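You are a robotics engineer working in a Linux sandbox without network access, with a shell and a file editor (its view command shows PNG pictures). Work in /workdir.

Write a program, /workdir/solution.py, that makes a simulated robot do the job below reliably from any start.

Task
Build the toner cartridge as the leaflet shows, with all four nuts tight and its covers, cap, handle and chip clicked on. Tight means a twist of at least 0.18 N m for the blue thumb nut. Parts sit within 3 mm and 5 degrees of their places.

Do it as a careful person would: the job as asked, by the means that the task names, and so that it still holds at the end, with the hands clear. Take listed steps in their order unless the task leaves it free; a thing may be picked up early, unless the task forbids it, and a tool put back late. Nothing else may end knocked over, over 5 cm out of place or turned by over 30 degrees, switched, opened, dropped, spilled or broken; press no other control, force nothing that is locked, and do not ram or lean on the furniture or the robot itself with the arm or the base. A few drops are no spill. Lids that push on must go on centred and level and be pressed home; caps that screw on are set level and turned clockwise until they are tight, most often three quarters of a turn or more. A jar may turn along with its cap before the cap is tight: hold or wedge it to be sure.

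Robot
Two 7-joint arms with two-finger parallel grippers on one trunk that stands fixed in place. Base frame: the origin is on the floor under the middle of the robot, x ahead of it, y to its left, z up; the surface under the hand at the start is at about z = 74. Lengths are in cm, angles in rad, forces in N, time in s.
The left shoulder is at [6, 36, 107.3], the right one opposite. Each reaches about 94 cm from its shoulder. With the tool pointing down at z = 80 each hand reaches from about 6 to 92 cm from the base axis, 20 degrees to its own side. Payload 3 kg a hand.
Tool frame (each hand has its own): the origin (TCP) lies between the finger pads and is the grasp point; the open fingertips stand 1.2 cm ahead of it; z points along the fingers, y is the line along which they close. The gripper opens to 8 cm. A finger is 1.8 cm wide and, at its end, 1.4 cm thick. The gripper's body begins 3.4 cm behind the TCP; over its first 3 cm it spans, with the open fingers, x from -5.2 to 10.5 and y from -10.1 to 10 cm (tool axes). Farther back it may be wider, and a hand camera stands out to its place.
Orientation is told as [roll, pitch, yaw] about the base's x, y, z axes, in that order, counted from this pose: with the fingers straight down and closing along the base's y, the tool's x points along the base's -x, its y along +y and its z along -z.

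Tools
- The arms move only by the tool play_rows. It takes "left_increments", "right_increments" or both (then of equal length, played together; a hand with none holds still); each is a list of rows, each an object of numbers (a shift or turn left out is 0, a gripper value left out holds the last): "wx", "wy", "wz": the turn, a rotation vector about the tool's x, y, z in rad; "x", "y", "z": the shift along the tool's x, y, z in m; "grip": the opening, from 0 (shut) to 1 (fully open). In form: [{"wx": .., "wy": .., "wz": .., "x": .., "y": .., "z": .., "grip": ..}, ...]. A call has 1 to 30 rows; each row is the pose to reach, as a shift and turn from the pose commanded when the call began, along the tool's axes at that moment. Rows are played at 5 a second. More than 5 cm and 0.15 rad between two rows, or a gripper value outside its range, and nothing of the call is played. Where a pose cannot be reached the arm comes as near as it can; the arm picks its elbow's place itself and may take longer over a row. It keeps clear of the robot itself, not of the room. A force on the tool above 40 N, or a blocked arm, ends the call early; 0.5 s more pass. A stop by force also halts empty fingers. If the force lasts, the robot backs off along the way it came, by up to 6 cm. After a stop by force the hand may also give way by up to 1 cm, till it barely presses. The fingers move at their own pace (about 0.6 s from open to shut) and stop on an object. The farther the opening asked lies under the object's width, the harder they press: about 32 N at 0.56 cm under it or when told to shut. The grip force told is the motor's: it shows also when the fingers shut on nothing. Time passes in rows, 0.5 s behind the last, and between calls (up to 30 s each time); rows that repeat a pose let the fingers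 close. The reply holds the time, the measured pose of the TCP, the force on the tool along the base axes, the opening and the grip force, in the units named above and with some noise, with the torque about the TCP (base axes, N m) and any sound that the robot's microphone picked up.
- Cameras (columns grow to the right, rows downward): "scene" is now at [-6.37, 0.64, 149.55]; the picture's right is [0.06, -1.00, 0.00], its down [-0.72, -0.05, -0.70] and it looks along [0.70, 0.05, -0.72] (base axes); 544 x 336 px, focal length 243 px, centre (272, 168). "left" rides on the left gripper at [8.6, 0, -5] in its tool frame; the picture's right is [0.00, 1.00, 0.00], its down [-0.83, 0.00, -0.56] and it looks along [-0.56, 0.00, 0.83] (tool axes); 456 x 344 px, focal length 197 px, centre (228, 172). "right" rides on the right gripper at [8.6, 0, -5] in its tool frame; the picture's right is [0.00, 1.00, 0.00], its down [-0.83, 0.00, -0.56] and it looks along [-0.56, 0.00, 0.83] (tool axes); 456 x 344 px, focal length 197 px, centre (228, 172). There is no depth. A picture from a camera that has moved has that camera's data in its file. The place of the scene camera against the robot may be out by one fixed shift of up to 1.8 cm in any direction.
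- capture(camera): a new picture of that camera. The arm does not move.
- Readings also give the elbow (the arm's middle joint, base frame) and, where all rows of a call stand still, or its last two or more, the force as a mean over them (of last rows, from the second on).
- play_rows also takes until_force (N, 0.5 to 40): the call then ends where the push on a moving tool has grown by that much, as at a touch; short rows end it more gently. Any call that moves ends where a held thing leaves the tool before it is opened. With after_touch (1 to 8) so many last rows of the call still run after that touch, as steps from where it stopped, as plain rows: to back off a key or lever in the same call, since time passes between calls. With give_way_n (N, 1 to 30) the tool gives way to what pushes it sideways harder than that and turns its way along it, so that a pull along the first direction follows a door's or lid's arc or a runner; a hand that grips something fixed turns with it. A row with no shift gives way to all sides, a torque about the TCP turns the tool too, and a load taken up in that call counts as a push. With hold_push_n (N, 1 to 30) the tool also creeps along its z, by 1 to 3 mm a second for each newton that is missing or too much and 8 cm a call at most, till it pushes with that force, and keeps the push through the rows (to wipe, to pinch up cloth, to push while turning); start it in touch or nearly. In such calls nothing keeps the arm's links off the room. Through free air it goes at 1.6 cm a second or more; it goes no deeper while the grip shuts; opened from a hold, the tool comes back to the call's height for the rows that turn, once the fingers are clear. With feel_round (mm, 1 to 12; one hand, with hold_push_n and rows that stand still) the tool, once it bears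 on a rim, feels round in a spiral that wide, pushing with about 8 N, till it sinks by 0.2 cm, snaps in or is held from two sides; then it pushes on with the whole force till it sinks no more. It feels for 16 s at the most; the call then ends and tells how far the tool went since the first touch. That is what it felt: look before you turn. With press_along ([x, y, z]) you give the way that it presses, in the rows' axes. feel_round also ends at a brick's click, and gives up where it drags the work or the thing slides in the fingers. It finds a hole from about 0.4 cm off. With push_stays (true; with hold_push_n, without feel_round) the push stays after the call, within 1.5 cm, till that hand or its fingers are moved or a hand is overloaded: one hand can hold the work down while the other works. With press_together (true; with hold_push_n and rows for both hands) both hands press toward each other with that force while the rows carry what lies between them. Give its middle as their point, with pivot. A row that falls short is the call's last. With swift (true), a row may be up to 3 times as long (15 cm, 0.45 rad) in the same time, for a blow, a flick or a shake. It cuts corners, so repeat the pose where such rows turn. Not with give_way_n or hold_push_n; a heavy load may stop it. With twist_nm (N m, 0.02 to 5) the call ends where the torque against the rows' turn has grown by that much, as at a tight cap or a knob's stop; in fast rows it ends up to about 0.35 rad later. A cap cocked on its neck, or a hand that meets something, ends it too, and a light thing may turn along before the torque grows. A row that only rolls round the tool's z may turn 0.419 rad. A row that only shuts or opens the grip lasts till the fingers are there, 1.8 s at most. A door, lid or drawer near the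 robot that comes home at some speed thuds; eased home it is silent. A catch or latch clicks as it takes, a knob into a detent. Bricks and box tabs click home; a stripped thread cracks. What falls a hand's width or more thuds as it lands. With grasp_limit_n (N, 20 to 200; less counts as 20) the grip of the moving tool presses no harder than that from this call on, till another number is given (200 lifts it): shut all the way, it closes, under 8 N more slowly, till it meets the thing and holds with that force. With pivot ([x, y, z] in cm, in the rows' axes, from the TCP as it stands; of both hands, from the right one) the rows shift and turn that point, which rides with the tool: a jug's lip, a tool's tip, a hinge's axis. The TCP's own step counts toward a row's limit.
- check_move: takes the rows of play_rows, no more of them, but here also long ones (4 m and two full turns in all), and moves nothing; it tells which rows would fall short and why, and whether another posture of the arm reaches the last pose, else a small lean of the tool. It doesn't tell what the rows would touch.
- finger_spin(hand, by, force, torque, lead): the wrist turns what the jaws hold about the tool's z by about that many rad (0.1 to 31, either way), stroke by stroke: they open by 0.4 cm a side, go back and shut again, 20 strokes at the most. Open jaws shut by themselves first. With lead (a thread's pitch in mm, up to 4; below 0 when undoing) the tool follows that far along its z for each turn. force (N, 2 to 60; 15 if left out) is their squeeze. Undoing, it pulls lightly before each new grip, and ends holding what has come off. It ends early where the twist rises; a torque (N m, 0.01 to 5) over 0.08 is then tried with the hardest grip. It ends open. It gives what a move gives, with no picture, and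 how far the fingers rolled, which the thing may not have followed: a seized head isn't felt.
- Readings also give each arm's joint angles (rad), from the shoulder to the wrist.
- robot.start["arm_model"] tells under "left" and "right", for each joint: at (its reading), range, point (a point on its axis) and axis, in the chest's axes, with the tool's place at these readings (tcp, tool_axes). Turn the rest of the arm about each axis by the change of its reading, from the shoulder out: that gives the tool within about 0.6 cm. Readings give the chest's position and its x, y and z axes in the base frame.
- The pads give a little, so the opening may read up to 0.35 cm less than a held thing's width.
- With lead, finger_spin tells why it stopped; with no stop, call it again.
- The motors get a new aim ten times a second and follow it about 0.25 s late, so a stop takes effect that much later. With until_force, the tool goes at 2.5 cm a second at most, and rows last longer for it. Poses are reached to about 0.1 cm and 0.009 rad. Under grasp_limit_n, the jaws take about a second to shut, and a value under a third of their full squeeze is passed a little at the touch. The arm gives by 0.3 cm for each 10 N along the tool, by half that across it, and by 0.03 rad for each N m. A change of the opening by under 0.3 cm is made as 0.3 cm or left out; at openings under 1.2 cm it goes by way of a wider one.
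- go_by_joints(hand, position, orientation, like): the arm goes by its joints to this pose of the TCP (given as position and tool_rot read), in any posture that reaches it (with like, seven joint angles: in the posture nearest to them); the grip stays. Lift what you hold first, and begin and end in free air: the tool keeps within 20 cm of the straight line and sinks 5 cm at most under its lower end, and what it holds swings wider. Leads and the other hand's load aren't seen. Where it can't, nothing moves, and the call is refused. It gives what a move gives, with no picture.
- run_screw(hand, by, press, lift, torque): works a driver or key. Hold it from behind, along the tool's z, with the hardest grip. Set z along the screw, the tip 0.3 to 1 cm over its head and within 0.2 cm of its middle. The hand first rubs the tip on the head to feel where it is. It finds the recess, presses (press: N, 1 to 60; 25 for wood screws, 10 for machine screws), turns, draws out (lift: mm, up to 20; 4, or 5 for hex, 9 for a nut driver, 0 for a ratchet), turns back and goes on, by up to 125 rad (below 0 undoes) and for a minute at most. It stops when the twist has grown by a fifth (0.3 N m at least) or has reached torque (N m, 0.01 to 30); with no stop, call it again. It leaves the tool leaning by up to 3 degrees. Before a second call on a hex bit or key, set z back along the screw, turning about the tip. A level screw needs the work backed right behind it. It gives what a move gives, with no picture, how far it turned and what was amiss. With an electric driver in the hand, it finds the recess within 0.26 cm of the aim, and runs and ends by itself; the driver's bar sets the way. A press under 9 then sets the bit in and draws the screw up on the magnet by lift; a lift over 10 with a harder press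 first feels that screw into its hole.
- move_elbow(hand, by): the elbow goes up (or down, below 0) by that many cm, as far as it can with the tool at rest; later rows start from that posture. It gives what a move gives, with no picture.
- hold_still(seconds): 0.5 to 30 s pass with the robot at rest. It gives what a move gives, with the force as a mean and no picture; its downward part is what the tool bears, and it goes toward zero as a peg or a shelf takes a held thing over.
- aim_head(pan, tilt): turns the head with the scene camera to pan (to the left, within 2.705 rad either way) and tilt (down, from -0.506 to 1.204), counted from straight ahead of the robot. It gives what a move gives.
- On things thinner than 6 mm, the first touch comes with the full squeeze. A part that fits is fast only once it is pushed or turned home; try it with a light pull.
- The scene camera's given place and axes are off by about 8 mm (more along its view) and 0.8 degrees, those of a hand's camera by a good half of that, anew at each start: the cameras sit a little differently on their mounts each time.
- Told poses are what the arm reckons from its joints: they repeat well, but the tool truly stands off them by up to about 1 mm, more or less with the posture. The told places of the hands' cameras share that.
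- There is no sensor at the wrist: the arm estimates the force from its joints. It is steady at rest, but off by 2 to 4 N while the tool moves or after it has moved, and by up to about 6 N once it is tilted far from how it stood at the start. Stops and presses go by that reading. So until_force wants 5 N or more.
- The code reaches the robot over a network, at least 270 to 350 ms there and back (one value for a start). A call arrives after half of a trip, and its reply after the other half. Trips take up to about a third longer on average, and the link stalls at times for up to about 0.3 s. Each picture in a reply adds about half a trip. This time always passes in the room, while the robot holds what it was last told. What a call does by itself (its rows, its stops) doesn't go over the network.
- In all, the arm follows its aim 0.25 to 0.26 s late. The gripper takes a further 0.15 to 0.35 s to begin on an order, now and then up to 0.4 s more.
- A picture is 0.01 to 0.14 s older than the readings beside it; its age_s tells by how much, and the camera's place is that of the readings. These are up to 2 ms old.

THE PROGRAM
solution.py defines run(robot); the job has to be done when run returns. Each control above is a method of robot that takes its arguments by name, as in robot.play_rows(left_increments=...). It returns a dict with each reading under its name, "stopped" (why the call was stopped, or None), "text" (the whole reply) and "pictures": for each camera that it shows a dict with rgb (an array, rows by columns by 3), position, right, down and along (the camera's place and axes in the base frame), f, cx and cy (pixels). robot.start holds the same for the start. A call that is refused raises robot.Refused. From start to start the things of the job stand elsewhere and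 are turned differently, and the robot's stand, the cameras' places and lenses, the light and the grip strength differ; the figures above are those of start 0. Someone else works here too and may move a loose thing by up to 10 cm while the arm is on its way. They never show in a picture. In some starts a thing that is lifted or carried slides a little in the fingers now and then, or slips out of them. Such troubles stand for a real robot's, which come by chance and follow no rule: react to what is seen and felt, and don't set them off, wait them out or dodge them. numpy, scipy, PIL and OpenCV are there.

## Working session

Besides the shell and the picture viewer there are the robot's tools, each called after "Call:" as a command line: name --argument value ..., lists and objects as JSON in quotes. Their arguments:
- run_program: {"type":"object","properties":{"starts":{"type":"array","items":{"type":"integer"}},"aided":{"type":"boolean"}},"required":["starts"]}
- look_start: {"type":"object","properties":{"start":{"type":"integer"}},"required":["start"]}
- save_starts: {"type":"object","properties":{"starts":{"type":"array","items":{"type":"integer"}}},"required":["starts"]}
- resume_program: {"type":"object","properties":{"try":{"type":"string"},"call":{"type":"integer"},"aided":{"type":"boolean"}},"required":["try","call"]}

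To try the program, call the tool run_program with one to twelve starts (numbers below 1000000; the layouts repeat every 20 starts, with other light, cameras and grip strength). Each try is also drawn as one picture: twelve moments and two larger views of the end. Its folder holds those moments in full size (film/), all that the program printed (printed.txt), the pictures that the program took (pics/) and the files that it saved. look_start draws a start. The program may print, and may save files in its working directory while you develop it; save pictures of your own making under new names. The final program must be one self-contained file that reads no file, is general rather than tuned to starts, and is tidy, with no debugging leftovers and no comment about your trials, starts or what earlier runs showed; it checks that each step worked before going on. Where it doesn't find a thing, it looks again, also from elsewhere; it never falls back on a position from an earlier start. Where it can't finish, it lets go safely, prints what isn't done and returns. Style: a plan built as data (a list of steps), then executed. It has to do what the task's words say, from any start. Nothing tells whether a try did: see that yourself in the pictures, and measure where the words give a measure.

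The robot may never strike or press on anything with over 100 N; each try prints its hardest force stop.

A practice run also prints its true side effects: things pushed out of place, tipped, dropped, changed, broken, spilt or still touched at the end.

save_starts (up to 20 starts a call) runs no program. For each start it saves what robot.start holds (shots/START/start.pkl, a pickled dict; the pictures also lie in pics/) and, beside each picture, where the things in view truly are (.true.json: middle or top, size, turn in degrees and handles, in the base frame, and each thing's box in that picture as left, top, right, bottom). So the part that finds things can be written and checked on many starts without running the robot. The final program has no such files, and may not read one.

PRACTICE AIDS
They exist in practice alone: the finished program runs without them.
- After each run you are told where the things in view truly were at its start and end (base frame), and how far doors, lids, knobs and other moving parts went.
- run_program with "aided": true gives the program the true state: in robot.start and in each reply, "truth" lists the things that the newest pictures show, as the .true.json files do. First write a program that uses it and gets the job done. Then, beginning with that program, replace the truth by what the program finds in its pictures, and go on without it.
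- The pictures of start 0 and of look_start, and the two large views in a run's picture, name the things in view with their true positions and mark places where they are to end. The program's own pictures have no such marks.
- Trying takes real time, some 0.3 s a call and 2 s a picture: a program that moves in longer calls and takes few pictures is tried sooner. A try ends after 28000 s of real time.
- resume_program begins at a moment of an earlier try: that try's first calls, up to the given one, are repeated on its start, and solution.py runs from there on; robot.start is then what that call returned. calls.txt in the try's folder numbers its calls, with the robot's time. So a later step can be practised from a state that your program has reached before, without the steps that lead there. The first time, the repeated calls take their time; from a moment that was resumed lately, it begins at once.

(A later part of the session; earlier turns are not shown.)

```bash
cd /workdir; cat src/50_arms.py src/60_world.py
```

```text
# ---------------------------------------------------------------- arms

ROW, ROW_UNITS = ("x", "y", "z", "wx", "wy", "wz"), np.repeat((100, 1), 3)


class Trouble(Exception):
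    """Something did not go as it should."""


class Unreached(Trouble):
    """An arm did not get to where it was sent."""


class Arm:
    """One arm: where it is, where it was told to be, what it holds, and its moves."""

    def __init__(self, robot, name, news):
        self.robot, self.name, self.news = robot, name, news
        self.side = 1 if name == "left" else -1
        self.shoulder = np.add(robot.start["chest position"], robot.start["arm_model"][name]["point"][0])
        self.home = tool_at((58, 52 * self.side, 97))
        self.aim = self.tool
        view = robot.start["pictures"][name]
        axes = Rotation.from_matrix(np.stack([view["right"], view["down"], view["along"]], 1)).as_matrix()
        self.mount, self.cast = inverse(self.tool) @ pose(view["position"], axes), None
        self.held, self.move, self.in_hand = None, None, None
        self.shunned, self.clicks, self.pressing = [], 0, False

    def reading(self, what):
        return self.news[f"{self.name}_{what}"]

    @property
    def tool(self):
        turn = Rotation.from_euler("xyz", self.reading("tool_rot")).as_matrix()
        return pose(self.reading("position"), turn) @ DOWNWARD

    @property
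    def opening(self):
        return round(self.reading("opening"), 1)

    def easiest_yaw(self, tools):
        """The yaw in the middle of the wrist's range at the tool's place."""
        offset = tools[..., :3, 3] - self.shoulder
        return np.arctan2(offset[..., 1], offset[..., 0]) - 0.785 * self.side

    def yaw(self, tools):
        middle = self.easiest_yaw(tools)
        yaw = np.arctan2(-tools[..., 1, 0] - tools[..., 0, 1], tools[..., 1, 1] - tools[..., 0, 0])
        return middle + wrap(yaw - middle)

    def spare(self, tools):
        """By how many cm the poses lie within the arm's reach and the wrist's range."""
        pointing = tools[..., :3, 2]
        wrist = tools[..., :3, 3] - 20.7 * pointing - self.shoulder
        along = (wrist * pointing).sum(-1)
        stretch = np.hypot(along, np.linalg.norm(wrist - along[..., None] * pointing, axis=-1) - 8.8)
        return np.minimum(71.9 - stretch, 20 * (2.65 - np.abs(self.yaw(tools) - self.easiest_yaw(tools))))

    def strain(self, tools, steepest=1.1):
        """How awkward the poses are for this arm; infinite where it can't take them."""
        spare, lean, roll = self.spare(tools), math.pi - slant(tools), np.abs(tools[..., 2, 1])
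        cost = (lean + 2 * roll + 0.15 * np.maximum(3 - spare, 0) + 0.05 * np.abs(self.yaw(tools) - self.yaw(self.aim))
                + 0.004 * apart(tools, self.aim)[0] + sum(2 * alike(tools, bad, 1.5, 0.35) for bad in self.shunned))
        return np.where((spare > 0.5) & (lean < steepest) & (roll < 0.4), cost, np.inf)

    def path(self, start, goal, step):
        """Tool poses, a row apart, from one pose to another."""
        a, b = (np.r_[f[:3, 3], self.yaw(f), twist(turn_between(-Z, f[:3, 2]))[3:]] for f in (start, goal))
        turn = abs(b[3] - a[3]) + np.linalg.norm(b[4:] - a[4:])
        count = max(1, math.ceil(max(np.linalg.norm(b[:3] - a[:3]) / step, turn / min(0.14, step / 12))))
        between = (a + (b - a) * (i + 1) / count for i in range(count))
        return [shift(*c[:3]) @ spin(c[4:]) @ spin(Z * c[3]) @ DOWNWARD for c in between]

    def call(self, control, **arguments):
        """Works one of the robot's controls and takes in the reply."""
        reply = getattr(self.robot, control)(**arguments)
        self.news.update(reply)
        self.clicks += any(sound in str(reply.get("heard")) for sound in ("snap", "click"))
        if self.held:
            self.held.frame = self.tool @ self.in_hand
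        return reply

    def rows(self, rows, **options):
        """Plays rows; returns why they were stopped, or None."""
        reply = self.call("play_rows", **{f"{self.name}_increments": rows}, **options)
        if reply["stopped"] or "hold_push_n" in options or any("out of reach" in key for key in reply):
            self.aim = self.tool
        else:
            last = np.array([rows[-1].get(key, 0) for key in ROW])
            self.aim = self.aim @ untwist(last * ROW_UNITS)
        if self.held and self.opening < max(self.move.grip.width - 0.7, 0.1):
            lost, self.held = self.held, None
            lost.frame = shift(z=TABLE + 1 - lost.shape.lowest(lost.frame)) @ lost.frame
            raise Trouble(f"the {lost.name} slipped out of the fingers")
        return reply["stopped"]

    def play(self, frames, opening=None, delay=0, **options):
        """Plays the poses as rows, with a new opening after so many of them; returns why they were stopped, or None."""
        while frames:
            steps = [twist(inverse(self.aim) @ frame) / ROW_UNITS for frame in frames[:30]]
            rows = [dict(zip(ROW, map(float, step)))
                    for step in itertools.takewhile(lambda s: np.linalg.norm(s[3:]) < 2.8, steps)]
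            if opening is not None and 0 <= delay < len(rows):
                rows[delay]["grip"] = min(opening / 8, 1.0)
            stopped = self.rows(rows, **options)
            if stopped or not alike(self.aim, frames[len(rows) - 1], 0.01, 0.001):
                return stopped or "fell short"
            frames, delay = frames[len(rows):], delay - len(rows)
        return None

    def open(self, opening):
        self.held = None
        self.play([self.aim], opening)

    def shut(self):
        self.play([self.aim], 0.0)

    def feel(self, goal, step, force):
        """Moves slowly to the goal; returns whether something stood in the way."""
        return bool(self.play(self.path(self.aim, goal, step), until_force=force))

    def press(self, force, **options):
        """Presses straight down with this force."""
        self.rows([{}] * 6, hold_push_n=force, press_along=(-self.aim[2, :3]).tolist(), **options)

    def trim(self):
        """In free air: takes what the tool stands off its aim as lasting."""
        error = twist(inverse(self.aim) @ self.tool)
        self.aim = self.aim @ untwist(error * (0.6 if np.linalg.norm(error[:3]) < 0.2 else 1))

    def go(self, legs, opening=None):
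        """Moves through free air, by legs: each a goal and the length of its rows. The fingers wait for the first."""
        frames, ends = [self.aim], []
        for goal, step in legs:
            frames += [] if alike(frames[-1], goal, 1e-3, 1e-4) else self.path(frames[-1], goal, step)
            ends.append(len(frames))
        stopped = self.play(frames[1:] + [goal], opening, max(ends[0] - 2, 0))
        self.trim()
        if not alike(self.tool, goal, 1.0, 0.06):
            self.shunned.append(goal)
            raise Unreached(f"the {self.name} arm did not get there ({stopped})")

    def settle(self, goal, step=1.5):
        """Moves through free air to just this pose."""
        for _ in range(2):
            if not alike(self.tool, goal, 0.06, 0.006):
                self.go([(goal, step)])

    def back_off(self, distance=2.5):
        """Draws the hand back along its fingers."""
        goal = self.tool @ shift(z=-distance)
        self.pressing = False
        self.play(self.path(self.aim, goal, 1.0) + [goal])
        self.trim()


# ---------------------------------------------------------------- what stands where

WORK_AREA = grid(np.arange(42, 96, 0.5), np.arange(-66, 70, 0.5))
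STANDING = ("housing", "rack", "mat", "tray")
ANY_LEVEL = (0.3, 1.5, 2.7, 4.0)
CRISP, SEEN, SURE = 0.55, 1.0, 1.35
STANDING_PLAY = np.array([0.4, 0.4, 0.1, 0.003, 0.003, 0.03])


def levelled(frame):
    return flat(*frame[:2, 3], TABLE, heading(frame))


class Obstacles:
    """The table and the things (shape, pose) that a hand or a part has to keep clear of."""

    def __init__(self, things):
        self.broad = [(shape, inverse(frame)) for shape, frame in things if shape.step > 0.6]
        self.points = np.concatenate([np.zeros((0, 3))] + [
            apply(frame, np.r_[shape.lines[:, :3], shape.skin[:0 if shape.step > 0.6 else None, :3]])
            for shape, frame in things])

    def gap(self, shape, frame):
        """The room around a shape at this pose; of more than 2 cm nothing is told."""
        corners = apply(frame, shape.corners)
        low, high = corners.min(0) - 2, corners.max(0) + 2
        near = self.points[self.points[:, 2] > low[2]]
        near = near[((near > low) & (near < high)).all(1)]
        return min(low[2] + 2 - TABLE, shape.distance(apply(inverse(frame), near)).min(initial=2),
                   *(other.distance(apply(back, corners)).min() for other, back in self.broad))


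class World:
    """The robot's two arms, and the things as they were last seen."""

    def __init__(self, robot):
        self.robot, news = robot, dict(robot.start)
        self.arms = self.left, self.right = [Arm(robot, name, news) for name in ("left", "right")]
        self.standing, self.loose, self.mounted, self.clicked = {}, [], {}, set()

    @property
    def housing(self):
        return self.standing["housing"]

    @property
    def bodies(self):
        return list(self.standing.values()) + self.loose

    @property
    def plates(self):
        return [body for body in self.standing.values() if body.shape.paint == "slate"]

    def others(self, *but):
        return [(body.shape, body.frame) for body in self.bodies if body not in but]

    def partner(self, arm):
        return self.right if arm is self.left else self.left

    def hand(self, arm):
        return hand_shape(arm.opening), arm.tool

    def assemble(self):
        """Makes the housing's shape that of all that is mounted so far."""
        self.housing.shape = housing_shape()
        for seat, height in self.mounted.items():
            self.housing.shape.add(KINDS[seat.name].shape, shift(z=height) @ seat.frame)

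    # ---- moving

    def room_for(self, arm, opening=None):
        """A function that tells the room around the arm's hand, and what it holds, at a pose of the tool."""
        obstacles = Obstacles(self.others(arm.held) + [self.hand(self.partner(arm))])
        load = [(hand_shape(max(arm.opening, round(opening or 0, 1))), np.eye(4))]
        load += [(arm.held.shape, arm.in_hand)] if arm.held else []
        return lambda tool: min(obstacles.gap(shape, tool @ frame) for shape, frame in load)

    def travel(self, arm, goal, opening=None):
        """Takes the hand up, across and down to the goal, by the lowest way that keeps clear."""
        if arm.pressing:
            arm.back_off()
        room, pace = self.room_for(arm, opening), 3.5 if arm.held else 4.5
        lowest = min(arm.aim[2, 3], goal[2, 3])
        ways = sorted(itertools.product(np.arange(0, 27, 1.5), (0, 8, 18)), key=sum)
        for rise, back in ways:
            up, over = (shift(z=max(lowest + rise - frame[2, 3], 0)) @ frame for frame in (arm.aim, goal))
            corners = [up, shift(-back) @ up, shift(-back) @ over, over] if back else [up, over]
            across = (frame for a, b in zip(corners, corners[1:]) for frame in arm.path(a, b, 3))
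            if all(room(frame) > 1.3 for frame in itertools.chain((over, up), across)):
                legs = [(up, 2)] + [(corner, pace) for corner in corners[1:]] + [(goal, 2)]
                return arm.go(legs, opening)
        raise Trouble(f"there is no free way for the {arm.name} hand")

    def park(self, arm):
        if not alike(arm.aim, arm.home, 2, 0.1):
            self.travel(arm, arm.home)

    # ---- looking

    def look(self, arm):
        data = arm.call("capture", camera=arm.name)["pictures"][arm.name]
        if arm.cast is None:
            arm.cast = colour_cast(data["rgb"])
        hands = [(hand_shape(arm.opening, False), arm.tool), self.hand(self.partner(arm))]
        return Picture(data, arm.tool @ arm.mount, arm.cast, hands)

    def view(self, arm, target, distance, yaw=0.0, pitch=0.0, aside=0.0):
        """A picture of the target, from as near to the given distance and side as the hand can go."""
        middle = arm.easiest_yaw(pose(target))
        tool = tool_at(target, middle + np.clip(wrap(yaw - middle), -2.4, 2.4), pitch)
        opening = None if arm.held else 8.0
        tool, room = tool @ pose(aside * Y - apply(arm.mount, distance * Z)), self.room_for(arm, opening)
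        for _ in range(60):
            if arm.spare(tool) < 1.5:
                tool = pose(unit(arm.shoulder - tool[:3, 3])) @ tool
            elif room(tool) < 1.9:
                tool = shift(-0.5, 0, 1) @ tool
        with contextlib.suppress(Unreached):
            self.travel(arm, tool, opening)
        return self.look(arm)

    def nearer_arm(self, point):
        return min(self.arms, key=lambda arm: np.linalg.norm(arm.shoulder - point))

    def vacancy(self, body):
        """A function that tells at which poses the body would not lie inside another."""
        solid = [(shape, inverse(frame)) for shape, frame in self.others(body)
                 if (shape.paint == "slate") == (body.shape.paint == "slate")]
        probes = body.shape.middle + np.outer(np.linspace(-0.35, 0.35, 5) * np.ptp(body.shape.corners[:, 0]), X)
        if body.name in STANDING:
            probes[:, 1] = np.array([-0.35, 0.35, 0, -0.35, 0.35]) * np.ptp(body.shape.corners[:, 1])

        def vacant(frames):
            points = apply_each(frames, probes).reshape(-1, 3)
            if body.name in STANDING:
                points[:, 2] = TABLE + 0.2
            inside = np.any([np.zeros(len(points))] + [s.distance(apply(back, points)) < 0.08 for s, back in solid], 0)
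            return inside.reshape(-1, 5).sum(1) < 2
        return vacant

    def spot(self, pictures, body, spots, levels):
        """The likeliest body like this one that the pictures show over the spots, apart from those already known."""
        kind, others, vacant, leeway = KINDS[body.name], self.others(body), self.vacancy(body), self.leeway(body)
        frames = guesses(pictures, kind, body.shape, spots, levels, vacant)
        found = pick_out(pictures, body.shape, frames, leeway, others, vacant, level=True)
        if found and body.name not in STANDING:
            found += pick_out(pictures, body.shape, np.array([b.frame for b in found] * 3), leeway, others, vacant)
        return right_way_round(pictures, kind, likeliest(pictures, kind, found, leeway, others), others)

    @staticmethod
    def leeway(body):
        """The steps by which a search shifts and turns a guess."""
        if body.name in STANDING:
            return np.array([1.2, 1.2, 0.3, 1e-4, 1e-4, 0.1])
        return KINDS[body.name].play(0.6, min(0.3, 1.0 / body.shape.radius))

    @staticmethod
    def adopt(body, found, enough=SEEN):
        """Takes over the pose of what was found, if that is convincing."""
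        if found is None or found.merit < enough:
            return False
        body.frame, body.match, body.rating = found.frame, found.match, found.rating
        return True

    def stood(self, pictures, body, frame, reaches=(3, 2, 1.5, 1.5)):
        """A standing body, fitted to the pictures from about this pose."""
        found = Body(body.shape, levelled(frame), STANDING_PLAY)
        fit(pictures, [found], self.others(body), reaches)
        found.rating = rating(pictures, body.shape, found.frame[None])[0]
        return found

    def track(self, picture, body):
        """Corrects a standing body's pose by a close picture; returns whether it still is about where it was."""
        near = self.stood([picture], body, body.frame)
        wide = max((self.stood([picture], body, body.frame @ shift(y=y), (8, 5, 3, 2, 1.5, 1.5)) for y in (0, -0.2, 0.2)),
                   key=lambda found: found.match)
        found = wide if wide.match > near.match + 0.02 else near
        return found.match > CRISP - 0.07 and alike(found.frame, body.frame, 0.7, 0.04) and self.adopt(body, found, 0)

    def refind_standing(self, pictures, body):
        frames = improve(pictures, body.shape, np.array([levelled(body.frame)] * 10), self.leeway(body), level=True)
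        kept, best = (self.stood(pictures, body, frame, (6, 4, 3, 2, 1.5)) for frame in (body.frame, frames[0]))
        if max(kept.merit, best.merit) < SURE:
            spots = WORK_AREA[np.linalg.norm(WORK_AREA - body.centre[:2], axis=1) < 14]
            far = self.spot(pictures, body, spots, [KINDS[body.name].level])
            best = best_of([best, far and self.stood(pictures, body, far.frame)])
        found = best if best.merit > kept.merit + 0.03 else kept
        return found.match > CRISP and self.adopt(body, found, 0.8)

    def refind(self, pictures, body):
        """Finds a body again, where it was or some way off; returns whether the pictures show it."""
        if body.name in STANDING:
            return self.refind_standing(pictures, body)
        kind, others, leeway = KINDS[body.name], self.others(body), self.leeway(body)
        kept = judged(pictures, body.shape, body.frame, 0.3 * leeway, others)
        found = [kept] + pick_out(pictures, body.shape, np.array([body.frame] * 10), leeway, others)
        kept, best = (likeliest(pictures, kind, bodies, 0.5 * leeway, others) for bodies in ([kept], found))
        if kind.small or best.merit < SURE:
            spots = WORK_AREA[np.linalg.norm(WORK_AREA - body.centre[:2], axis=1) < (4 if kept.merit > SEEN else 14)]
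            levels = ANY_LEVEL if kept.merit < SEEN else [body.shape.lowest(body.frame) - TABLE]
            best = best_of([best, self.spot(pictures, body, spots, levels)])
        best = kept if kept.merit + (0.02 if kind.small else 0.1) > best.merit else best
        return self.adopt(body, right_way_round(pictures, kind, best, others) if kind.dots else best)

    def oversee(self, arm):
        """Finds the housing anew, in a picture that shows all of it."""
        picture = self.view(arm, self.housing.centre, 25, 0, 0.3)
        if not self.refind([picture], self.housing):
            self.search(self.housing)

    def hover(self, arm, tool, opening):
        """Takes the hand to a pose given in the housing's frame, and sees from there where the housing is."""
        for again in (False, True):
            self.travel(arm, self.housing.frame @ tool, opening)
            if self.track(self.look(arm), self.housing) or again:
                return
            self.oversee(arm)

    def search(self, body):
        """Looks for a body all over the table, beginning where it was last seen."""
        places = sorted(grid([56, 74], [-40, -14, 12, 38], [TABLE]), key=lambda p: np.linalg.norm(p - body.centre))
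        levels = [KINDS[body.name].level] if body.name in STANDING else ANY_LEVEL
        for place in [np.r_[body.centre[:2], TABLE]] + places:
            arm = self.nearer_arm(place)
            self.park(self.partner(arm))
            pictures = [self.view(arm, place, 27, 0, 0.3, aside) for aside in (-6, 6)]
            spots = WORK_AREA[np.abs(WORK_AREA - place[:2]).max(1) < 22]
            if self.adopt(body, self.spot(pictures, body, spots, levels)):
                return
        raise Trouble(f"the {body.name} is nowhere to be seen")

    def holds(self, pictures, arm, slides, doubt):
        """The held part fitted about where it was, and at its best if it may have slid between the pads.

        doubt: how much better it has to fit for each cm of a slide. Also gives by how much the slide wins.
        """
        part, kind, closing = arm.held, KINDS[arm.held.name], np.abs(arm.in_hand[1, :3]) > 0.7
        others, pads = self.others(part), np.c_[grid([-0.6, 0, 0.6], [0], [-0.3, 0.3, 0.9]), np.ones(9)]

        def gripped(frames):
            points = (inverse(frames) @ arm.tool @ pads.T).transpose(0, 2, 1)[..., :3]
            gaps = part.shape.distance(points.reshape(-1, 3)).reshape(len(frames), -1).min(1)
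            return gaps < part.shape.distance(apply(inverse(arm.in_hand), pads[:, :3])).min().clip(0) + 0.3

        def play(slide, turn):
            return kind.play(np.where(closing, 0.02, slide), np.where(closing, turn, 0.004))

        def gain(body):
            return body.merit - kept.merit - doubt * kind.travel(body.frame, kept.frame)

        starts = [part.frame @ shift(x / 10) for x in (range(-3, 4) if kind.round_axis == 0 else [0])]
        kept = best_of(judged(pictures, part.shape, frame, play(0.1, 0.015), others) for frame in starts)
        found, frames = [kept], np.array([part.frame] * 16)
        for slide in slides:
            if best_of(found).merit < SURE or slide < 1:
                turn = min(slide / 3, 1.5 * slide / part.shape.radius)
                found += pick_out(pictures, part.shape, frames, play(slide, turn), others, gripped)
        best = max(found, key=gain)
        return kept, best, gain(best)

    def check_hold(self, picture, arm, slides=(0.4, 1.2), suspect=False):
        """Finds how the held part sits in the fingers. Unless a slide shows plainly, the other hand looks too."""
        part, other = arm.held, self.partner(arm)
        kept, best, gain = self.holds([picture], arm, slides, 0.25)
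        if suspect or (0.1 < gain < 0.6 and KINDS[part.name].travel(best.frame, kept.frame) > 0.3):
            try:
                pictures = [picture, self.view(other, part.centre, 32, -0.9 * other.side, -0.45)]
                kept, best, gain = self.holds(pictures, arm, slides, 0.15 if suspect else 0.25)
            finally:
                self.park(other)
        if gain < 0.1 or not self.adopt(part, best, SEEN - 0.1):
            self.adopt(part, kept, SEEN - 0.3)
        arm.in_hand = inverse(arm.tool) @ part.frame
```

```bash
cd /workdir; cat src/70_planning.py src/80_survey.py src/90_plan.py
```

```text
# ---------------------------------------------------------------- choosing arm, grip and place

@dataclass(eq=False)
class Seat:
    """Where a part belongs, in the housing's frame, and how it gets there.

    stops: the heights above the seat at which it is lined up on its way down. release: the height
    at which it is let go or pressed. rest: the height at which it then stays. presses: points on
    the part where fingertips may press it home; only parts that click on have them. feels: whether
    it may feel round for its place when it comes down on a rim.
    """
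    name: str
    frame: np.ndarray
    stops: tuple
    release: float
    rest: float = 0.0
    presses: tuple = ()
    feels: bool = True


@dataclass(eq=False)
class Station:
    """The poses that a part may have at one end of a move, and what the hand has to mind there.

    facing: how much it matters that the hand's camera is on the robot's side.
    """
    frames: np.ndarray
    obstacles: Obstacles
    taking: bool = False
    floors: np.ndarray = TABLE
    steepest: float = 1.1
    costs: np.ndarray = 0.0
    facing: float = 0.0


@dataclass(eq=False)
class Move:
    """An arm, a grip, and the part's pose at each station; seated: the last in the housing's frame, if it is a seat."""
    arm: Arm
    grip: Grip
    frames: list
    cost: float
    seated: np.ndarray = None

    def tool(self, station=0):
        return self.frames[station] @ self.grip.frame


def crowding(gap):
    """What it costs to have so little room."""
    return np.where(gap > 0.04, 1.2 * np.clip(1 - gap / 0.5, 0, 1) ** 2 + 0.3 * np.clip(1 - gap / 1.5, 0, 1), np.inf)


def best_move(arm, grips, stations):
    """The cheapest move of one arm. Room is the slowest to reckon, so it is guessed until a choice hangs on it."""
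    strains, costs = [], []
    for station in stations:
        tools = station.frames[:, None] @ np.array([grip.frame for grip in grips])
        strain = (arm.strain(tools, station.steepest) + np.reshape(station.costs, (-1, 1))
                  + station.facing * (1 + tools[..., 0, 0]))
        guess = strain + 0.25 + crowding(hand_shape(3.0).lowest(tools) - np.reshape(station.floors, (-1, 1)))
        usable = np.isfinite(guess).any(0)
        grips = list(itertools.compress(grips, usable))
        strains, costs = ([table[:, usable] for table in tables] for tables in (strains + [strain], costs + [guess]))
        if not grips:
            return None
    totals = np.array([grip.cost for grip in grips]) + sum(cost.min(0) for cost in costs)
    checked, best = set(), None
    for _ in range(2000):
        g = totals.argmin()
        if totals[g] >= (best.cost if best else np.inf):
            break
        grip, rows = grips[g], [cost[:, g].argmin() for cost in costs]
        for end, (station, row) in enumerate(zip(stations, rows)):
            if (end, row, g) not in checked:
                checked.add((end, row, g))
                hand = hand_shape(round(grip.to_take if station.taking else grip.to_leave, 1))
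                gap = station.obstacles.gap(hand, station.frames[row] @ grip.frame)
                costs[end][row, g] = strains[end][row, g] + crowding(gap)
        total = grip.cost + sum(cost[row, g] for cost, row in zip(costs, rows))
        if total < (best.cost if best else np.inf):
            best = Move(arm, grip, [station.frames[row] for station, row in zip(stations, rows)], total)
        totals[g] = grip.cost + sum(cost[:, g].min() for cost in costs)
    return best


def choose(arms, grips, *stations):
    """The cheapest move of any of the arms; None if nothing will do."""
    if not all(len(station.frames) for station in stations):
        return None
    return min(filter(None, (best_move(arm, grips, stations) for arm in arms)), key=lambda m: m.cost, default=None)


def taking(world, part, frame):
    kind = KINDS[part.name]
    obstacles = Obstacles(world.others(part) + [(part.shape, frame)])
    return Station(kind.same_as(frame), obstacles, True, part.shape.lowest(frame) if kind.small else TABLE)


def leaving(world, part, frames, costs=0.0, steepest=1.1, facing=0.0):
    floors = part.shape.lowest(frames) - 0.1 if KINDS[part.name].small else TABLE
    return Station(frames, Obstacles(world.others(part)), False, floors, steepest, costs, facing)


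def seating(world, part, seat):
    kind = KINDS[part.name]
    frames = kind.same_as(world.housing.frame @ shift(z=seat.release) @ seat.frame)
    return leaving(world, part, frames, steepest=0.35 if kind.small else 0.65, facing=0.3)


def spots_on(plate, border):
    """Places all over a plate, in its frame."""
    return grid(*[spaced(border - size, size - border, 2.5) for size in plate.shape.corners.max(0)[:2]], [PLATE])


def small_berths(world, part, upright=True):
    """Poses in which a small part can be set down in order to be taken anew, and what each costs.

    It may be let go a little tilted, and falls upright; or it is laid with its top toward the
    robot, where there is room for the hand to lean that sets it up.
    """
    spots = np.concatenate([apply(plate.frame, spots_on(plate, 2)) for plate in world.plates])
    points = Obstacles(world.others(part)).points
    room = cKDTree(points[points[:, 2] > TABLE + PLATE + 0.45, :2]).query(spots[:, :2])[0] - part.shape.radius
    merit = np.minimum(room, 6) - 0.1 * np.linalg.norm(spots - part.centre, axis=1)
    chosen = []
    for spot in spots[room > 1.5][np.argsort(-merit[room > 1.5])]:
        if len(chosen) < 8 and all(math.dist(spot, other) > 5 for other in chosen):
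            chosen.append(spot)
    if upright:
        sways = [(X, 0.13), (X, 0.26), (X, KINDS[part.name].sway), (Y, 0.26)]
        tilts = [UPRIGHT] + [side * angle * axis for axis, angle in sways for side in (-1, 1)]
        turns = [(yaw, tilt, tilt) for yaw in np.arange(12) * math.pi / 6 for tilt in tilts]
    else:
        turns = [(yaw - side * HALF, X * (side * HALF + tilt), tilt)
                 for yaw in (-0.3, 0, 0.3) for side in (-1, 1) for tilt in np.arange(-4, 5) * math.pi / 24]
        turns += [(side * HALF, UPSIDE_DOWN, math.pi) for side in (-1, 1)]
    lying = np.array([flat(0, 0, 0.1, yaw) @ KINDS[part.name].lying(rest) for yaw, rest, _ in turns])
    frames = pose(np.reshape(chosen, (-1, 1, 3))) @ lying
    costs = [1.5 * np.linalg.norm(tilt) for *_, tilt in turns] + 0.15 * RANDOM.random(frames.shape[:2])
    return frames.reshape(-1, 4, 4), costs.ravel()


def relief(world, part):
    """A function that tells how high over the table things stand at given points; loose things count as towers."""
    def cells(points):
        return tuple(np.clip((points[..., i] - start) * 4, 0, 599).astype(int) for i, start in enumerate((30, -75)))

    heights = np.zeros((600, 600))
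    heights[:cells(np.array([TABLE_EDGE, 0]))[0]] = 50
    for body in world.bodies:
        if body is not part:
            points = apply(body.frame, np.r_[body.shape.skin[:, :3], body.shape.lines[:, :3]])
            np.maximum.at(heights, cells(points), 50 if body in world.loose else points[:, 2] - TABLE)
    heights = ndimage.grey_closing(heights, 5)
    return lambda points: heights[cells(points)]


def long_berths(world, part):
    """Poses in which a long part lies steady and clear of all else, and what each costs."""
    lying, height_at = KINDS[part.name].lying(UPRIGHT), relief(world, part)
    length, width = apply(lying, part.shape.corners).max(0)[:2]
    sole = grid(spaced(-0.9 * length, 0.9 * length, 0.3), [-0.6 * width, 0.6 * width], [0])
    around = grid(spaced(-length - 1, length + 1, 0.4), spaced(-width - 1, width + 1, 0.4), [0])
    quarters = (sole[:, None, :2] * grid([-1, 1], [-1, 1]) > [0.3 * length, 0]).all(2)
    spots, frames = pose(grid(np.arange(48, 80, 1.3), np.arange(-45, 50, 1.7), [0])), []
    for yaw in np.arange(12) * math.pi / 6:
        places = spots @ spin(Z * yaw)
        levels = height_at(apply_each(places, around)).max(1)
        steady = ((height_at(apply_each(places, sole)) > levels[:, None] - 0.08) @ quarters).all(1)
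        places[:, 2, 3] = TABLE + levels + 0.1
        frames.append(places[steady & (levels < END_WALL)] @ lying)
    frames = RANDOM.permutation(np.concatenate(frames))[:2500]
    return frames, 0.01 * apart(frames, part.frame)[0] + 0.2 * np.abs(part.shape.lowest(frames) - TABLE - PLATE)


def berths(world, part):
    return small_berths(world, part) if KINDS[part.name].small else long_berths(world, part)


def onward(world, kind, frames, home):
    """For each pose of a part, the least that it would cost to bring it from there to its seat."""
    grips, costs = np.array([grip.frame for grip in kind.grips]), np.array([grip.cost for grip in kind.grips])
    return np.min([(arm.strain(frames[:, None] @ grips) + arm.strain(home.frames[:, None] @ grips, home.steepest).min(0)
                    + costs).min(1, initial=np.inf) for arm in world.arms], axis=0)


def route(world, part, seat):
    """The next move of a part: to its seat if one hold will do, else to a berth from which it can go on."""
    kind, home, here = KINDS[part.name], seating(world, part, seat), taking(world, part, part.frame)
    direct = choose(world.arms, kind.grips, here, home)
    if direct:
        direct.seated = inverse(world.housing.frame) @ direct.frames[1]
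        return direct
    frames, costs = berths(world, part)
    if not kind.small:
        costs = costs + onward(world, kind, frames, home)
    for _ in range(8):
        move = choose(world.arms, kind.grips, here, leaving(world, part, frames, costs))
        if not move:
            break
        left = flat(*move.frames[1][:3, 3], heading(move.frames[1])) if kind.small else move.frames[1]
        if choose(world.arms, kind.grips, taking(world, part, shift(z=-0.1) @ left), home):
            return move
        other = ~alike(frames, move.frames[1], 1.5, 4 if kind.small else 1)
        frames, costs = frames[other], costs[other]
    if not kind.small:
        return None
    frames, costs = small_berths(world, part, upright=False)
    costs = costs + 9 * alike(frames, part.frame, 4, 0.6)
    return choose(world.arms, kind.grips, here, leaving(world, part, frames, costs))


# ---------------------------------------------------------------- the first look round

LOADS = {"rack": ("drum", "supply", "developer", "charge", "auger"),
         "tray": ("guard", "metering", "lid", "bar", "bar"),
         "mat": ("cap", "handle", "nut", "nut", "nut", "nut", "chip")}


def unplaced(name, near=(68, 0, TABLE)):
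    return Body(KINDS[name].shape, pose(near), name=name)


def calibrate(world, arm, pictures, bodies, reaches, marks=None):
    """Finds how a hand's camera really sits, from its views of the bodies and of marks on its own fingers."""
    for body in bodies:
        body.play = 0.2 * world.leeway(body) * np.r_[1, 1, 1, np.abs(body.frame[2, :3]) + 1e-3]
        if body.name in STANDING:
            body.frame, body.play = levelled(body.frame), (1, 1, 0.2 if marks else 1e-4, 1e-4, 1e-4, 0.1)
    play = np.repeat((0.6, 0.01), 3) if bodies else (0.5, 0.5, 0.5, 1e-4, 1e-4, 0.01)
    arm.mount = arm.mount @ fit(pictures, bodies, world.others(*bodies), reaches, play, marks)


def find_leaflet(world, pictures):
    """The leaflet leans back behind the housing; its foot is where the table turns white."""
    x, y = world.housing.frame[:2, 3]
    xs = x + np.arange(8, 26, 0.2)
    points = grid(xs, y + np.arange(-10, 10, 0.5), [TABLE])
    shown = np.array([p.shows(points, world.others()) for p in pictures])
    white = np.array([p.sample(p.project(points), p.evidence(0.7)[..., PAINTS.index("white")]) for p in pictures])
    counts, whites = (values.sum(0).reshape(len(xs), -1).sum(1) for values in (shown, shown * white))
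    foot = xs[np.cumsum(0.2 * counts - whites).argmax()]
    return Body(leaflet_shape(), shift(foot, y, TABLE) @ spin(Y * math.pi / 6), name="leaflet")


def find_part(world, pictures, name, plate):
    """Finds a part on or beside its plate. A roller is likeliest to lie right across the rack."""
    body, kind, found = unplaced(name), KINDS[name], []
    if kind.round_axis == 0:
        frames = plate.frame @ pose(grid([0], np.arange(-12, 12, 0.1), [NOTCH]))
        frames = frames[world.vacancy(body)(frames)]
        best = frames[rating(pictures, body.shape, frames).argmax()]
        found = [judged(pictures, body.shape, best, kind.play(0.1, 0.01), world.others())]
    if not world.adopt(body, best_of(found), 0.9):
        offsets = apply(inverse(plate.frame), np.c_[WORK_AREA, np.full(len(WORK_AREA), TABLE)])[:, :2]
        spots = WORK_AREA[(np.abs(offsets) < plate.shape.corners.max(0)[:2] + 5).all(1)]
        if not world.adopt(body, world.spot(pictures, body, spots, [kind.level])):
            return
    world.loose.append(body)


def survey(world):
    """Finds the housing, the plates and the parts on them."""
    left, right = world.arms
    wide = [world.view(right, (68, -16, TABLE), 37, 0, 0.4), world.view(left, (68, 27, TABLE), 37, 0, 0.4)]
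    world.standing, world.loose = {}, []
    for name in STANDING:
        body = unplaced(name)
        found = [world.spot([picture], body, WORK_AREA, [KINDS[name].level]) for picture in 3 * wide]
        if not world.adopt(body, best_of(found), 0.8):
            world.search(body)
        world.standing[name] = body
    housing, rack, mat, tray = world.standing.values()
    middle, pads = (housing.centre + mat.centre) / 2, pads_shape(8.0)
    views = {left: [wide[1], world.view(left, rack.centre, 28, 0.7, 0.4)],
             right: [wide[0], world.view(right, middle, 28, 1.1, 0.4), world.view(right, tray.centre, 28, -0.7, 0.4)]}
    views[left].append(world.view(left, middle, 28, -1.1, 0.4))
    for arm, pictures in views.items():
        calibrate(world, arm, pictures, world.plates, (14, 10, 7, 5, 3))
        calibrate(world, arm, pictures, [], (8, 5, 3, 2), pads)
        world.refind(pictures, housing)
        calibrate(world, arm, pictures, world.bodies, (5, 3, 2, 1.5), pads)
    showing = {"rack": views[left][:2], "tray": views[right][::2], "mat": views[right][:2] + views[left][::2]}
    known, world.standing["leaflet"] = world.bodies, find_leaflet(world, showing["mat"])
    for plate, names in LOADS.items():
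        for name in names:
            find_part(world, showing[plate], name, world.standing[plate])
    if sum(apply(inverse(tray.frame), part.centre)[1] for part in world.loose if part.name == "bar") > 0:
        tray.frame = tray.frame @ ABOUT_FACE
    for arm, pictures in views.items():
        calibrate(world, arm, pictures, known + world.loose, (2, 1.5), pads)


# ---------------------------------------------------------------- the plan

def roller_seat(name):
    """There is no room for fingers beside a seated roller: it is let go in the mouth of its slots."""
    x, bottom = SLOTS[name]
    mouth = END_WALL + 0.03 - bottom
    return Seat(name, flat(x, 0, bottom + 0.3, -HALF), (mouth + 0.5,), mouth, feels=False)


def bar_seat(y):
    return Seat("bar", shift(0.31, y, END_WALL), (2.45, 1.15), 0.15, feels=False)


def nut_seat(y):
    return Seat("nut", shift(STUD_X, y, 4.2 if abs(y) < 10 else 4.6), (1.6,), 0.75, rest=0.62)


LID = Seat("lid", flat(HOPPER_X, 0, 3.2, -HALF), (0.8,), 0.1,
           presses=([(0, 0, 0.8)], [(-6, -0.3, 0.8)], [(6, -0.3, 0.8)]))
METERING = Seat("metering", flat(STUD_X, 0, WALL, -HALF), (2.2,), 0.25)
NUTS = [nut_seat(y) for y in (-6.2, -13.3, 6.2, 13.3)]
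GUARD = Seat("guard", flat(5.21, 0, WALL, -HALF), (0.8,), 0.12,
             presses=([(0, 2.0, 0.26)], [(-6.5, 2.0, 0.26)], [(6.5, 2.0, 0.26)]))
CHIP = Seat("chip", flat(-8.73, 9.53, 1.53, -HALF), (1.15,), 0.3, presses=([(0, -0.3, 1.48), (0, -0.6, 1.48)],))
HANDLE = Seat("handle", flat(HOPPER_X, 0, 4.0, -HALF), (1.15,), 0.12, presses=([(0, 0, 2.75)],))
CAP = Seat("cap", shift(HOPPER_X, -8.8, 4.0), (1.2,), 0.12, presses=([(0, 0, 1.42)],))


class Step(NamedTuple):
    """Steps of one stage are shown in one picture of the leaflet, and may be done in any order."""
    stage: int
    title: str
    skill: Callable
    arguments: tuple = ()


PLAN = [
    Step(0, "find the parts", survey),
    Step(1, "set the housing within reach", draw_near),
    Step(2, "lay in the auger", mount, (roller_seat("auger"),)),
    Step(2, "lay in the supply roller", mount, (roller_seat("supply"),)),
    Step(3, "lay in the developer roller", mount, (roller_seat("developer"),)),
    Step(3, "lay in the charge roller", mount, (roller_seat("charge"),)),
    Step(4, "lay in the drum", mount, (roller_seat("drum"),)),
    Step(5, "put on the left bearing bar", mount, (bar_seat(13.3),)),
    Step(5, "put on the right bearing bar", mount, (bar_seat(-13.3),)),
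    Step(6, "click on the hopper lid", mount, (LID,)),
    Step(7, "put on the metering bar", mount, (METERING,)),
    *[Step(8, f"put on nut {i}", mount, (seat,)) for i, seat in enumerate(NUTS, 1)],
    *[Step(9, f"tighten nut {i}", tighten, (seat,)) for i, seat in enumerate(NUTS, 1)],
    Step(10, "click on the drum guard", mount, (GUARD,)),
    Step(11, "click on the chip", mount, (CHIP,)),
    Step(11, "click on the handle", mount, (HANDLE,)),
    Step(11, "click on the cap", mount, (CAP,)),
]


def carry_out(world, plan, tries=3):
    """Does the steps stage by stage; one that fails waits for the rest of its stage. Gives those not done."""
    todo, failures = list(plan), dict.fromkeys(plan, 0)
    while todo:
        step = min((step for step in todo if step.stage == todo[0].stage), key=failures.get)
        if failures[step] == tries:
            break
        try:
            step.skill(world, *step.arguments)
        except (Trouble, world.robot.Refused) as trouble:
            print(f"Could not {step.title}: {trouble}.")
            failures[step] += 1
            recover(world)
        else:
            print(f"Done: {step.title}.")
            todo.remove(step)
    return todo


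def run(robot):
    world = World(robot)
    left_undone = carry_out(world, PLAN)
    recover(world)
    for arm in world.arms:
        with contextlib.suppress(Trouble):
            world.park(arm)
    if left_undone:
        print(f"Not done: {'; '.join(step.title for step in left_undone)}.")
```

```bash
cd /workdir; cat src/85_skills.py
```

```text
# ---------------------------------------------------------------- taking, setting down, pressing

ATTEMPTS = 9


def examine(world, arm, part, tool):
    """Looks closely at a part from two sides of a tool pose, and at the housing if the part is on it."""
    world.park(world.partner(arm))
    distance, pitch = (16, 0.1) if KINDS[part.name].small else (20, 0.4)
    pictures = [world.view(arm, part.centre, distance, arm.yaw(tool), pitch, aside) for aside in (-5.5, 5.5)]
    if part is not world.housing and math.dist(part.centre, world.housing.centre) < 17:
        world.refind(pictures, world.housing)
    seen = world.refind(pictures, part)
    above_notch = part.centre[2] - TABLE - NOTCH
    if part.name in SLOTS and abs(above_notch) < 0.5 and math.dist(part.centre, world.standing["rack"].centre) < 13:
        part.frame = shift(z=-above_notch) @ part.frame
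    return seen


def take(world, part, move):
    """Closes the fingers on the part."""
    arm, tool = move.arm, move.tool()
    world.travel(arm, tool @ shift(z=-2.5), move.grip.to_take)
    arm.settle(tool @ shift(z=-2.5))
    if arm.feel(tool, 0.5, 8) and not alike(arm.tool, tool, 0.3, 0.05):
        arm.back_off(4)
        arm.shunned.append(tool)
        raise Trouble(f"the fingers met something on their way to the {part.name}")
    arm.shut()
    if abs(arm.opening + 0.1 - move.grip.width) > 0.35:
        arm.open(move.grip.to_take)
        arm.back_off()
        raise Trouble(f"the fingers did not close on the {part.name}")
    missed_by = twist(inverse(arm.tool) @ tool) * [1, 0, 1, 0, 1, 0]
    arm.held, arm.move, arm.in_hand = part, move, untwist(missed_by) @ inverse(move.grip.frame)
    part.frame = arm.tool @ arm.in_hand


def let_go(arm):
    arm.open(arm.move.grip.to_leave)
    arm.back_off()


def place_held(arm, station):
    """The best of a station's poses for the part as it now sits in the hand, or None."""
    move = choose([arm], [Grip(inverse(arm.in_hand), arm.move.grip.width, 0.0)], station)
    return move and move.frames[0]


def set_down(world, arm, wanted):
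    """Sets the held part down where wanted or, if that can no longer be done, on some berth."""
    part = arm.held
    for looked in (False, True):
        goal = place_held(arm, leaving(world, part, wanted[None]))
        if goal is None:
            goal = place_held(arm, leaving(world, part, *berths(world, part)))
        if goal is None:
            break
        world.travel(arm, shift(z=2) @ goal @ inverse(arm.in_hand))
        if not looked:
            world.check_hold(world.look(arm), arm)
    arm.feel(shift(z=TABLE - part.shape.lowest(part.frame)) @ arm.aim if goal is None else goal @ inverse(arm.in_hand),
             0.5, 7)
    let_go(arm)
    fallen = KINDS[part.name].at_rest(part.frame)
    part.frame = shift(z=part.shape.lowest(part.frame) - part.shape.lowest(fallen)) @ fallen


def push(arm):
    """Presses straight down, harder and harder, until something clicks; returns whether it did."""
    clicks = arm.clicks
    for _ in range(9):
        clicked = arm.clicks > clicks
        stopped = arm.play(arm.path(arm.aim, shift(z=-0.25) @ arm.aim, 0.13))
        if clicked or stopped or arm.reading("ft_force")[2] > 30:
            break
    arm.play([shift(z=0.05) @ arm.tool] * 2)
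    return arm.clicks > clicks


def stance(world, arms, tools, opening, extra=()):
    """The best of some tool poses, given in the housing's frame with their costs, for a hand that holds nothing."""
    grips = [Grip(tool, opening - 1.4, cost) for tool, cost in tools]
    return choose(arms, grips, Station(world.housing.frame[None], Obstacles(world.others() + list(extra)), True))


def fingertips_over(points, yaws, pitches):
    """Poses of a tool whose fingertips hang with their lowest edge over one of the points, and their costs."""
    return [(flat(*point, yaw) @ shift(z=0.6) @ spin(Y * pitch) @ shift(-0.6 * np.sign(pitch), 0, TIP) @ DOWNWARD, i / 10)
            for i, point in enumerate(points) for yaw in yaws for pitch in pitches]


def press_home(world, seat):
    """Presses a part that lies on its seat with the closed fingertips, at one place after another, until it clicks."""
    for points in seat.presses:
        tools = fingertips_over(apply(seat.frame, points), np.arange(8) * math.pi / 4, (-0.3, -0.15, 0, 0.15, 0.3))
        move = stance(world, world.arms, tools, 0.0)
        if move and seat not in world.clicked:
            arm, clicks = move.arm, move.arm.clicks
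            world.park(world.partner(arm))
            world.hover(arm, shift(z=3) @ move.grip.frame, 0.0)
            tool = world.housing.frame @ move.grip.frame
            arm.settle(shift(z=0.5) @ tool)
            arm.feel(shift(z=-0.7) @ tool, 0.3, 7)
            push(arm)
            arm.back_off()
            if arm.clicks > clicks:
                world.clicked.add(seat)


# ---------------------------------------------------------------- mounting a part

def over_seat(world, arm, seat, height):
    """The pose of the tool that holds its part at this height over the seat."""
    return world.housing.frame @ shift(z=height - seat.release) @ arm.move.seated @ inverse(arm.in_hand)


def bring_over(world, arm, seat, suspect):
    """Carries the held part over its seat, and sees how it sits in the fingers and where the housing is."""
    part, taken = arm.held, arm.in_hand
    world.park(world.partner(arm))
    for looks in range(3):
        world.travel(arm, over_seat(world, arm, seat, seat.stops[0] + 2.5))
        picture = world.look(arm)
        world.check_hold(picture, arm, suspect=suspect and not looks)
        if not alike(arm.in_hand, taken, 0.35, 0.08):
            goal = place_held(arm, seating(world, part, seat))
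            if goal is None:
                raise Trouble(f"the {part.name} can't be mounted as it is held")
            arm.move.seated, taken = inverse(world.housing.frame) @ goal, arm.in_hand
        elif world.track(picture, world.housing):
            return
        else:
            world.oversee(arm)
    world.travel(arm, over_seat(world, arm, seat, seat.stops[0] + 2.5))


def line_up(world, arm, seat, height):
    """Brings the held part to this height, right over its seat."""
    for _ in range(3):
        arm.settle(over_seat(world, arm, seat, height), 1.0)
        picture = world.look(arm)
        world.check_hold(picture, arm, slides=())
        world.track(picture, world.housing)
        if alike(arm.tool, over_seat(world, arm, seat, height), 0.15, 0.015):
            break
    arm.settle(over_seat(world, arm, seat, height), 1.0)


def put_on(world, arm, seat, again):
    """Lines the held part up over its seat and lowers it; returns whether it went all the way."""
    part, kind = arm.held, KINDS[seat.name]
    bring_over(world, arm, seat, again)
    for height, below in zip(seat.stops, seat.stops[1:] + (seat.release,)):
        line_up(world, arm, seat, height)
        goal, before = over_seat(world, arm, seat, below), arm.in_hand
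        arm.feel(goal, 0.3, 7)
        for options in ({}, {"feel_round": 4}) if seat.feels else ():
            if arm.tool[2, 3] - goal[2, 3] > 0.2:
                arm.press(8, **options)
        if not kind.small:
            world.check_hold(world.look(arm), arm)
        short = part.centre[2] - apply(goal @ before, part.shape.middle)[2]
        if short > 0.3 or kind.off(before, arm.in_hand)[1] > 0.04:
            arm.go([(shift(z=seat.stops[0] + 1 - below) @ arm.tool, 1.0)])
            world.oversee(arm)
            return False
    return True


def misfit(world, part, seat):
    """How far a part is from its seat: sideways, in height at its worse end, and by what angle."""
    goal = world.housing.frame @ shift(z=seat.rest) @ seat.frame
    x, y, z = part.centre - apply(goal, part.shape.middle)
    return math.hypot(x, y), abs(z) + abs(part.frame[2, 0]) * part.shape.radius, KINDS[part.name].off(part.frame, goal)[1]


def is_on(world, part, seat):
    sideways, height, angle = misfit(world, part, seat)
    return sideways < 0.3 and height < 0.6 and angle < (0.2 if KINDS[part.name].small else 0.08)


def is_caught(world, part, seat):
    """Whether a roller lies in its slots with one collar up on the end wall."""
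    sideways, height, angle = misfit(world, part, seat)
    return part.name in SLOTS and sideways < 0.7 and 0.02 < angle < 0.12 and height > 0.6


def ease_in(world, part):
    """Pinches a caught roller near its high end and draws it off the wall."""
    outward, width = X * np.sign(part.frame[2, 0]), KINDS[part.name].grips[0].width
    end = apply(inverse(world.housing.frame), apply(part.frame, 11.2 * outward))
    grips = from_above(*end[:2], WALL + 0.1, LENGTHWISE, width)
    move = stance(world, world.arms, [(grip.frame, grip.cost) for grip in grips], grips[0].to_take)
    if move is None:
        raise Trouble(f"there is no room to ease the {part.name} in")
    arm, tool = move.arm, move.tool()
    world.park(world.partner(arm))
    world.travel(arm, shift(z=2.5) @ tool, move.grip.to_take)
    arm.settle(shift(z=2.5) @ tool)
    arm.feel(tool, 0.5, 8)
    arm.shut()
    arm.feel(pose(-0.4 * part.frame[:3, :3] @ outward) @ arm.aim, 0.1, 8)
    arm.open(move.grip.to_leave)
    arm.back_off()


def next_part(world, seat):
    """The handiest loose part of the kind that the seat takes."""
    parts = [part for part in world.loose if part.name == seat.name]
    if not parts:
        parts = [unplaced(seat.name)]
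        world.search(parts[0])
        world.loose += parts
    goal = world.housing.frame @ seat.frame
    parts.sort(key=lambda part: math.dist(part.centre, goal[:3, 3]) + 30 * slant(part.frame))
    return next((part for part in parts[:-1] if is_on(world, part, seat) or route(world, part, seat)), parts[-1])


def recover(world):
    """Sets down what a hand still holds, and takes the hands off the work."""
    for arm in world.arms:
        for _ in range(3):
            with contextlib.suppress(Trouble):
                if arm.held:
                    set_down(world, arm, shift(z=0.1) @ arm.move.frames[0])
                elif arm.pressing:
                    arm.back_off()


def make_move(world, part, move, seat):
    """Takes a part to a berth or to its seat; there it is pressed home if it is one that clicks on."""
    arm = move.arm
    take(world, part, move)
    if move.seated is None:
        set_down(world, arm, move.frames[1])
        return
    clicks = arm.clicks
    if not any(put_on(world, arm, seat, again) for again in (False, True, True)):
        raise Trouble(f"the {part.name} would not go on")
    if seat.presses and (arm.clicks > clicks or push(arm)):
        world.clicked.add(seat)
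    let_go(arm)
    part.frame = world.housing.frame @ shift(z=seat.rest) @ seat.frame


def bring(world, part, seat):
    """Brings a part to its seat, by as many moves as it takes, until it is seen to sit there.

    One that clicks on but has not done so in the hand is pressed with the fingertips, and else put on anew.
    """
    arm, pressed = None, False
    for _ in range(ATTEMPTS):
        try:
            move = None if arm and misfit(world, part, seat)[0] < 0.7 else route(world, part, seat)
            arm = move.arm if move else arm or world.nearer_arm(part.centre)
            seen = examine(world, arm, part, move.tool() if move else arm.tool)
            if seat in world.clicked or (seen and is_on(world, part, seat) and not seat.presses):
                return
            if not seen:
                world.search(part)
            elif is_caught(world, part, seat):
                ease_in(world, part)
                part.frame = world.housing.frame @ seat.frame
            elif is_on(world, part, seat) and not pressed:
                pressed = True
                press_home(world, seat)
            else:
                move = route(world, part, seat)
                if move is None:
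                    break
                if move.arm is arm:
                    pressed = False
                    make_move(world, part, move, seat)
                arm = move.arm
        except Trouble as trouble:
            print(f"  {trouble}")
            recover(world)
    raise Trouble(f"the {part.name} could not be brought to its place")


def mount(world, seat):
    """Mounts a part, which counts as a piece of the housing from then on."""
    part = next_part(world, seat)
    bring(world, part, seat)
    world.loose.remove(part)
    world.mounted[seat] = seat.rest
    world.assemble()


def draw_near(world, easy=72.0, farthest=3.8):
    """Slides the housing toward the robot if it stands at the end of the arms' reach."""
    housing = world.housing
    things = Obstacles([(body.shape, body.frame) for body in world.bodies if body is not housing]).points
    for _ in range(3):
        ways = [way for way in np.arange(0, min(housing.frame[0, 3] - easy, farthest), 0.2)
                if housing.shape.distance(apply(inverse(shift(-way) @ housing.frame), things)).min() > 1.2]
        move = choose(world.arms, KINDS["housing"].grips, taking(world, housing, housing.frame))
        if not move or max(ways, default=0) < 1:
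            return
        with contextlib.suppress(Trouble):
            if not examine(world, move.arm, housing, move.tool()):
                world.search(housing)
            elif alike(housing.frame, move.frames[0], 1.0, 0.05):
                move.frames[0] = housing.frame
                take(world, housing, move)
                move.arm.feel(shift(-max(ways)) @ move.arm.aim, 0.5, 15)
                let_go(move.arm)
                return


# ---------------------------------------------------------------- tightening a nut

STROKE, LEAD, NUT_OPENING, NUT_HOLD, TORQUE = 4.9, 0.1, 3.3, 2.1, 0.25
SWEEP = Shape(step=1.0).rod((0, 0, 0), 2, (3, 30), 11.5)


def hold_down(world, arm, turning):
    """Presses on the bearing bar of the arm's side, so that the housing does not turn with a nut.

    The hand leans outward, to leave room for the other wrist.
    """
    points = [(x, 13.3 * arm.side, END_WALL + 0.8) for x in (2, 0.5, -5.5)]
    tools = fingertips_over(points, np.array([0, -0.3, 0.3]) - arm.side * HALF, [-0.3])
    move = stance(world, [arm], tools, 0.0, [(SWEEP, pose(turning))])
    if move:
        world.hover(arm, shift(z=4) @ move.grip.frame, 0.0)
        tool = world.housing.frame @ move.grip.frame
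        arm.go([(shift(z=0.4) @ tool, 1.5)])
        arm.pressing = True
        arm.feel(shift(z=-0.9) @ tool, 0.25, 7)
        arm.press(15, push_stays=True)


def stroke(arm):
    """Turns the held nut as far as the wrist goes and takes it anew; returns whether the twist stopped it.

    The fingers turn back above the nut, where they pass over the lid's neck.
    """
    turn = [{"wz": STROKE * i / 12, "z": 0.0015 * i / 12} for i in range(1, 13)]
    back = [{"wz": STROKE * i / 12, "z": -0.018} for i in range(12, -1, -1)]
    rows = turn + [turn[-1], {**turn[-1], "grip": NUT_OPENING / 8}] + back + [back[-1], {}, {"grip": 0.0}]
    stopped = arm.rows(rows, twist_nm=0.45)
    if stopped and "torque" not in stopped:
        raise Trouble("the hand met something while it turned the nut")
    return bool(stopped)


def screw_down(world, arm, seat):
    """Runs a nut down its stud and pulls it tight; returns whether it came to the torque."""
    def start():
        centre = apply(world.housing.frame @ seat.frame, Z * NUT_HOLD)
        return tool_at(centre, arm.easiest_yaw(pose(centre)) + STROKE / 2)

    world.hover(arm, shift(z=4) @ inverse(world.housing.frame) @ start(), NUT_OPENING + 0.5)
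    arm.settle(shift(z=2) @ start())
    if arm.feel(start(), 0.5, 8):
        raise Trouble("the fingers met something on their way to the nut")
    arm.settle(start())
    arm.shut()
    for _ in range(2 + int(2 * math.pi * world.mounted[seat] / LEAD / STROKE)):
        if abs(arm.opening - 2.5) > 0.3:
            raise Trouble("the fingers did not close on the nut")
        if stroke(arm):
            break
    arm.open(NUT_OPENING)
    arm.settle(pose(start()[:3, 3], arm.aim[:3, :3]))
    for _ in range(5):
        stopped = arm.call("finger_spin", hand=arm.name, by=6, force=60, torque=TORQUE, lead=10 * LEAD)["stopped"]
        arm.aim = arm.tool
        if stopped:
            return "torque asked for" in stopped
    return False


def height_on_stud(world, arm, seat):
    """How far above its seat the hand's camera sees a nut."""
    picture, heights = world.look(arm), np.arange(-0.1, 1.0, 0.03)
    world.track(picture, world.housing)
    frames = world.housing.frame @ pose(np.outer(heights, Z)) @ seat.frame
    world.mounted[seat] = max(heights[rating([picture], KINDS["nut"].shape, frames).argmax()], 0.0)
    world.assemble()
    return world.mounted[seat]


def tighten(world, seat):
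    """Screws down the nut that waits on this stud, while the other hand holds the housing."""
    for _ in range(3):
        stud = apply(world.housing.frame @ seat.frame, Z * NUT_HOLD)
        arms = sorted(world.arms, key=lambda arm: -arm.side * seat.frame[1, 3])
        arm = next((arm for arm in arms if arm.spare(tool_at(stud)) > 0.3), None)
        if arm is None:
            break
        try:
            other = world.partner(arm)
            if arm is arms[0] and not other.pressing:
                world.park(arm)
                hold_down(world, other, stud)
            if arm is not arms[0] or not other.pressing:
                world.park(other)
            try:
                tight = screw_down(world, arm, seat)
            finally:
                arm.open(NUT_OPENING)
                arm.back_off(4)
            if height_on_stud(world, arm, seat) < 0.3 and tight:
                return
        except Trouble as trouble:
            print(f"  {trouble}")
            recover(world)
            world.park(world.partner(arm))
            world.oversee(arm)
    raise Trouble("the nut is not tight")
```

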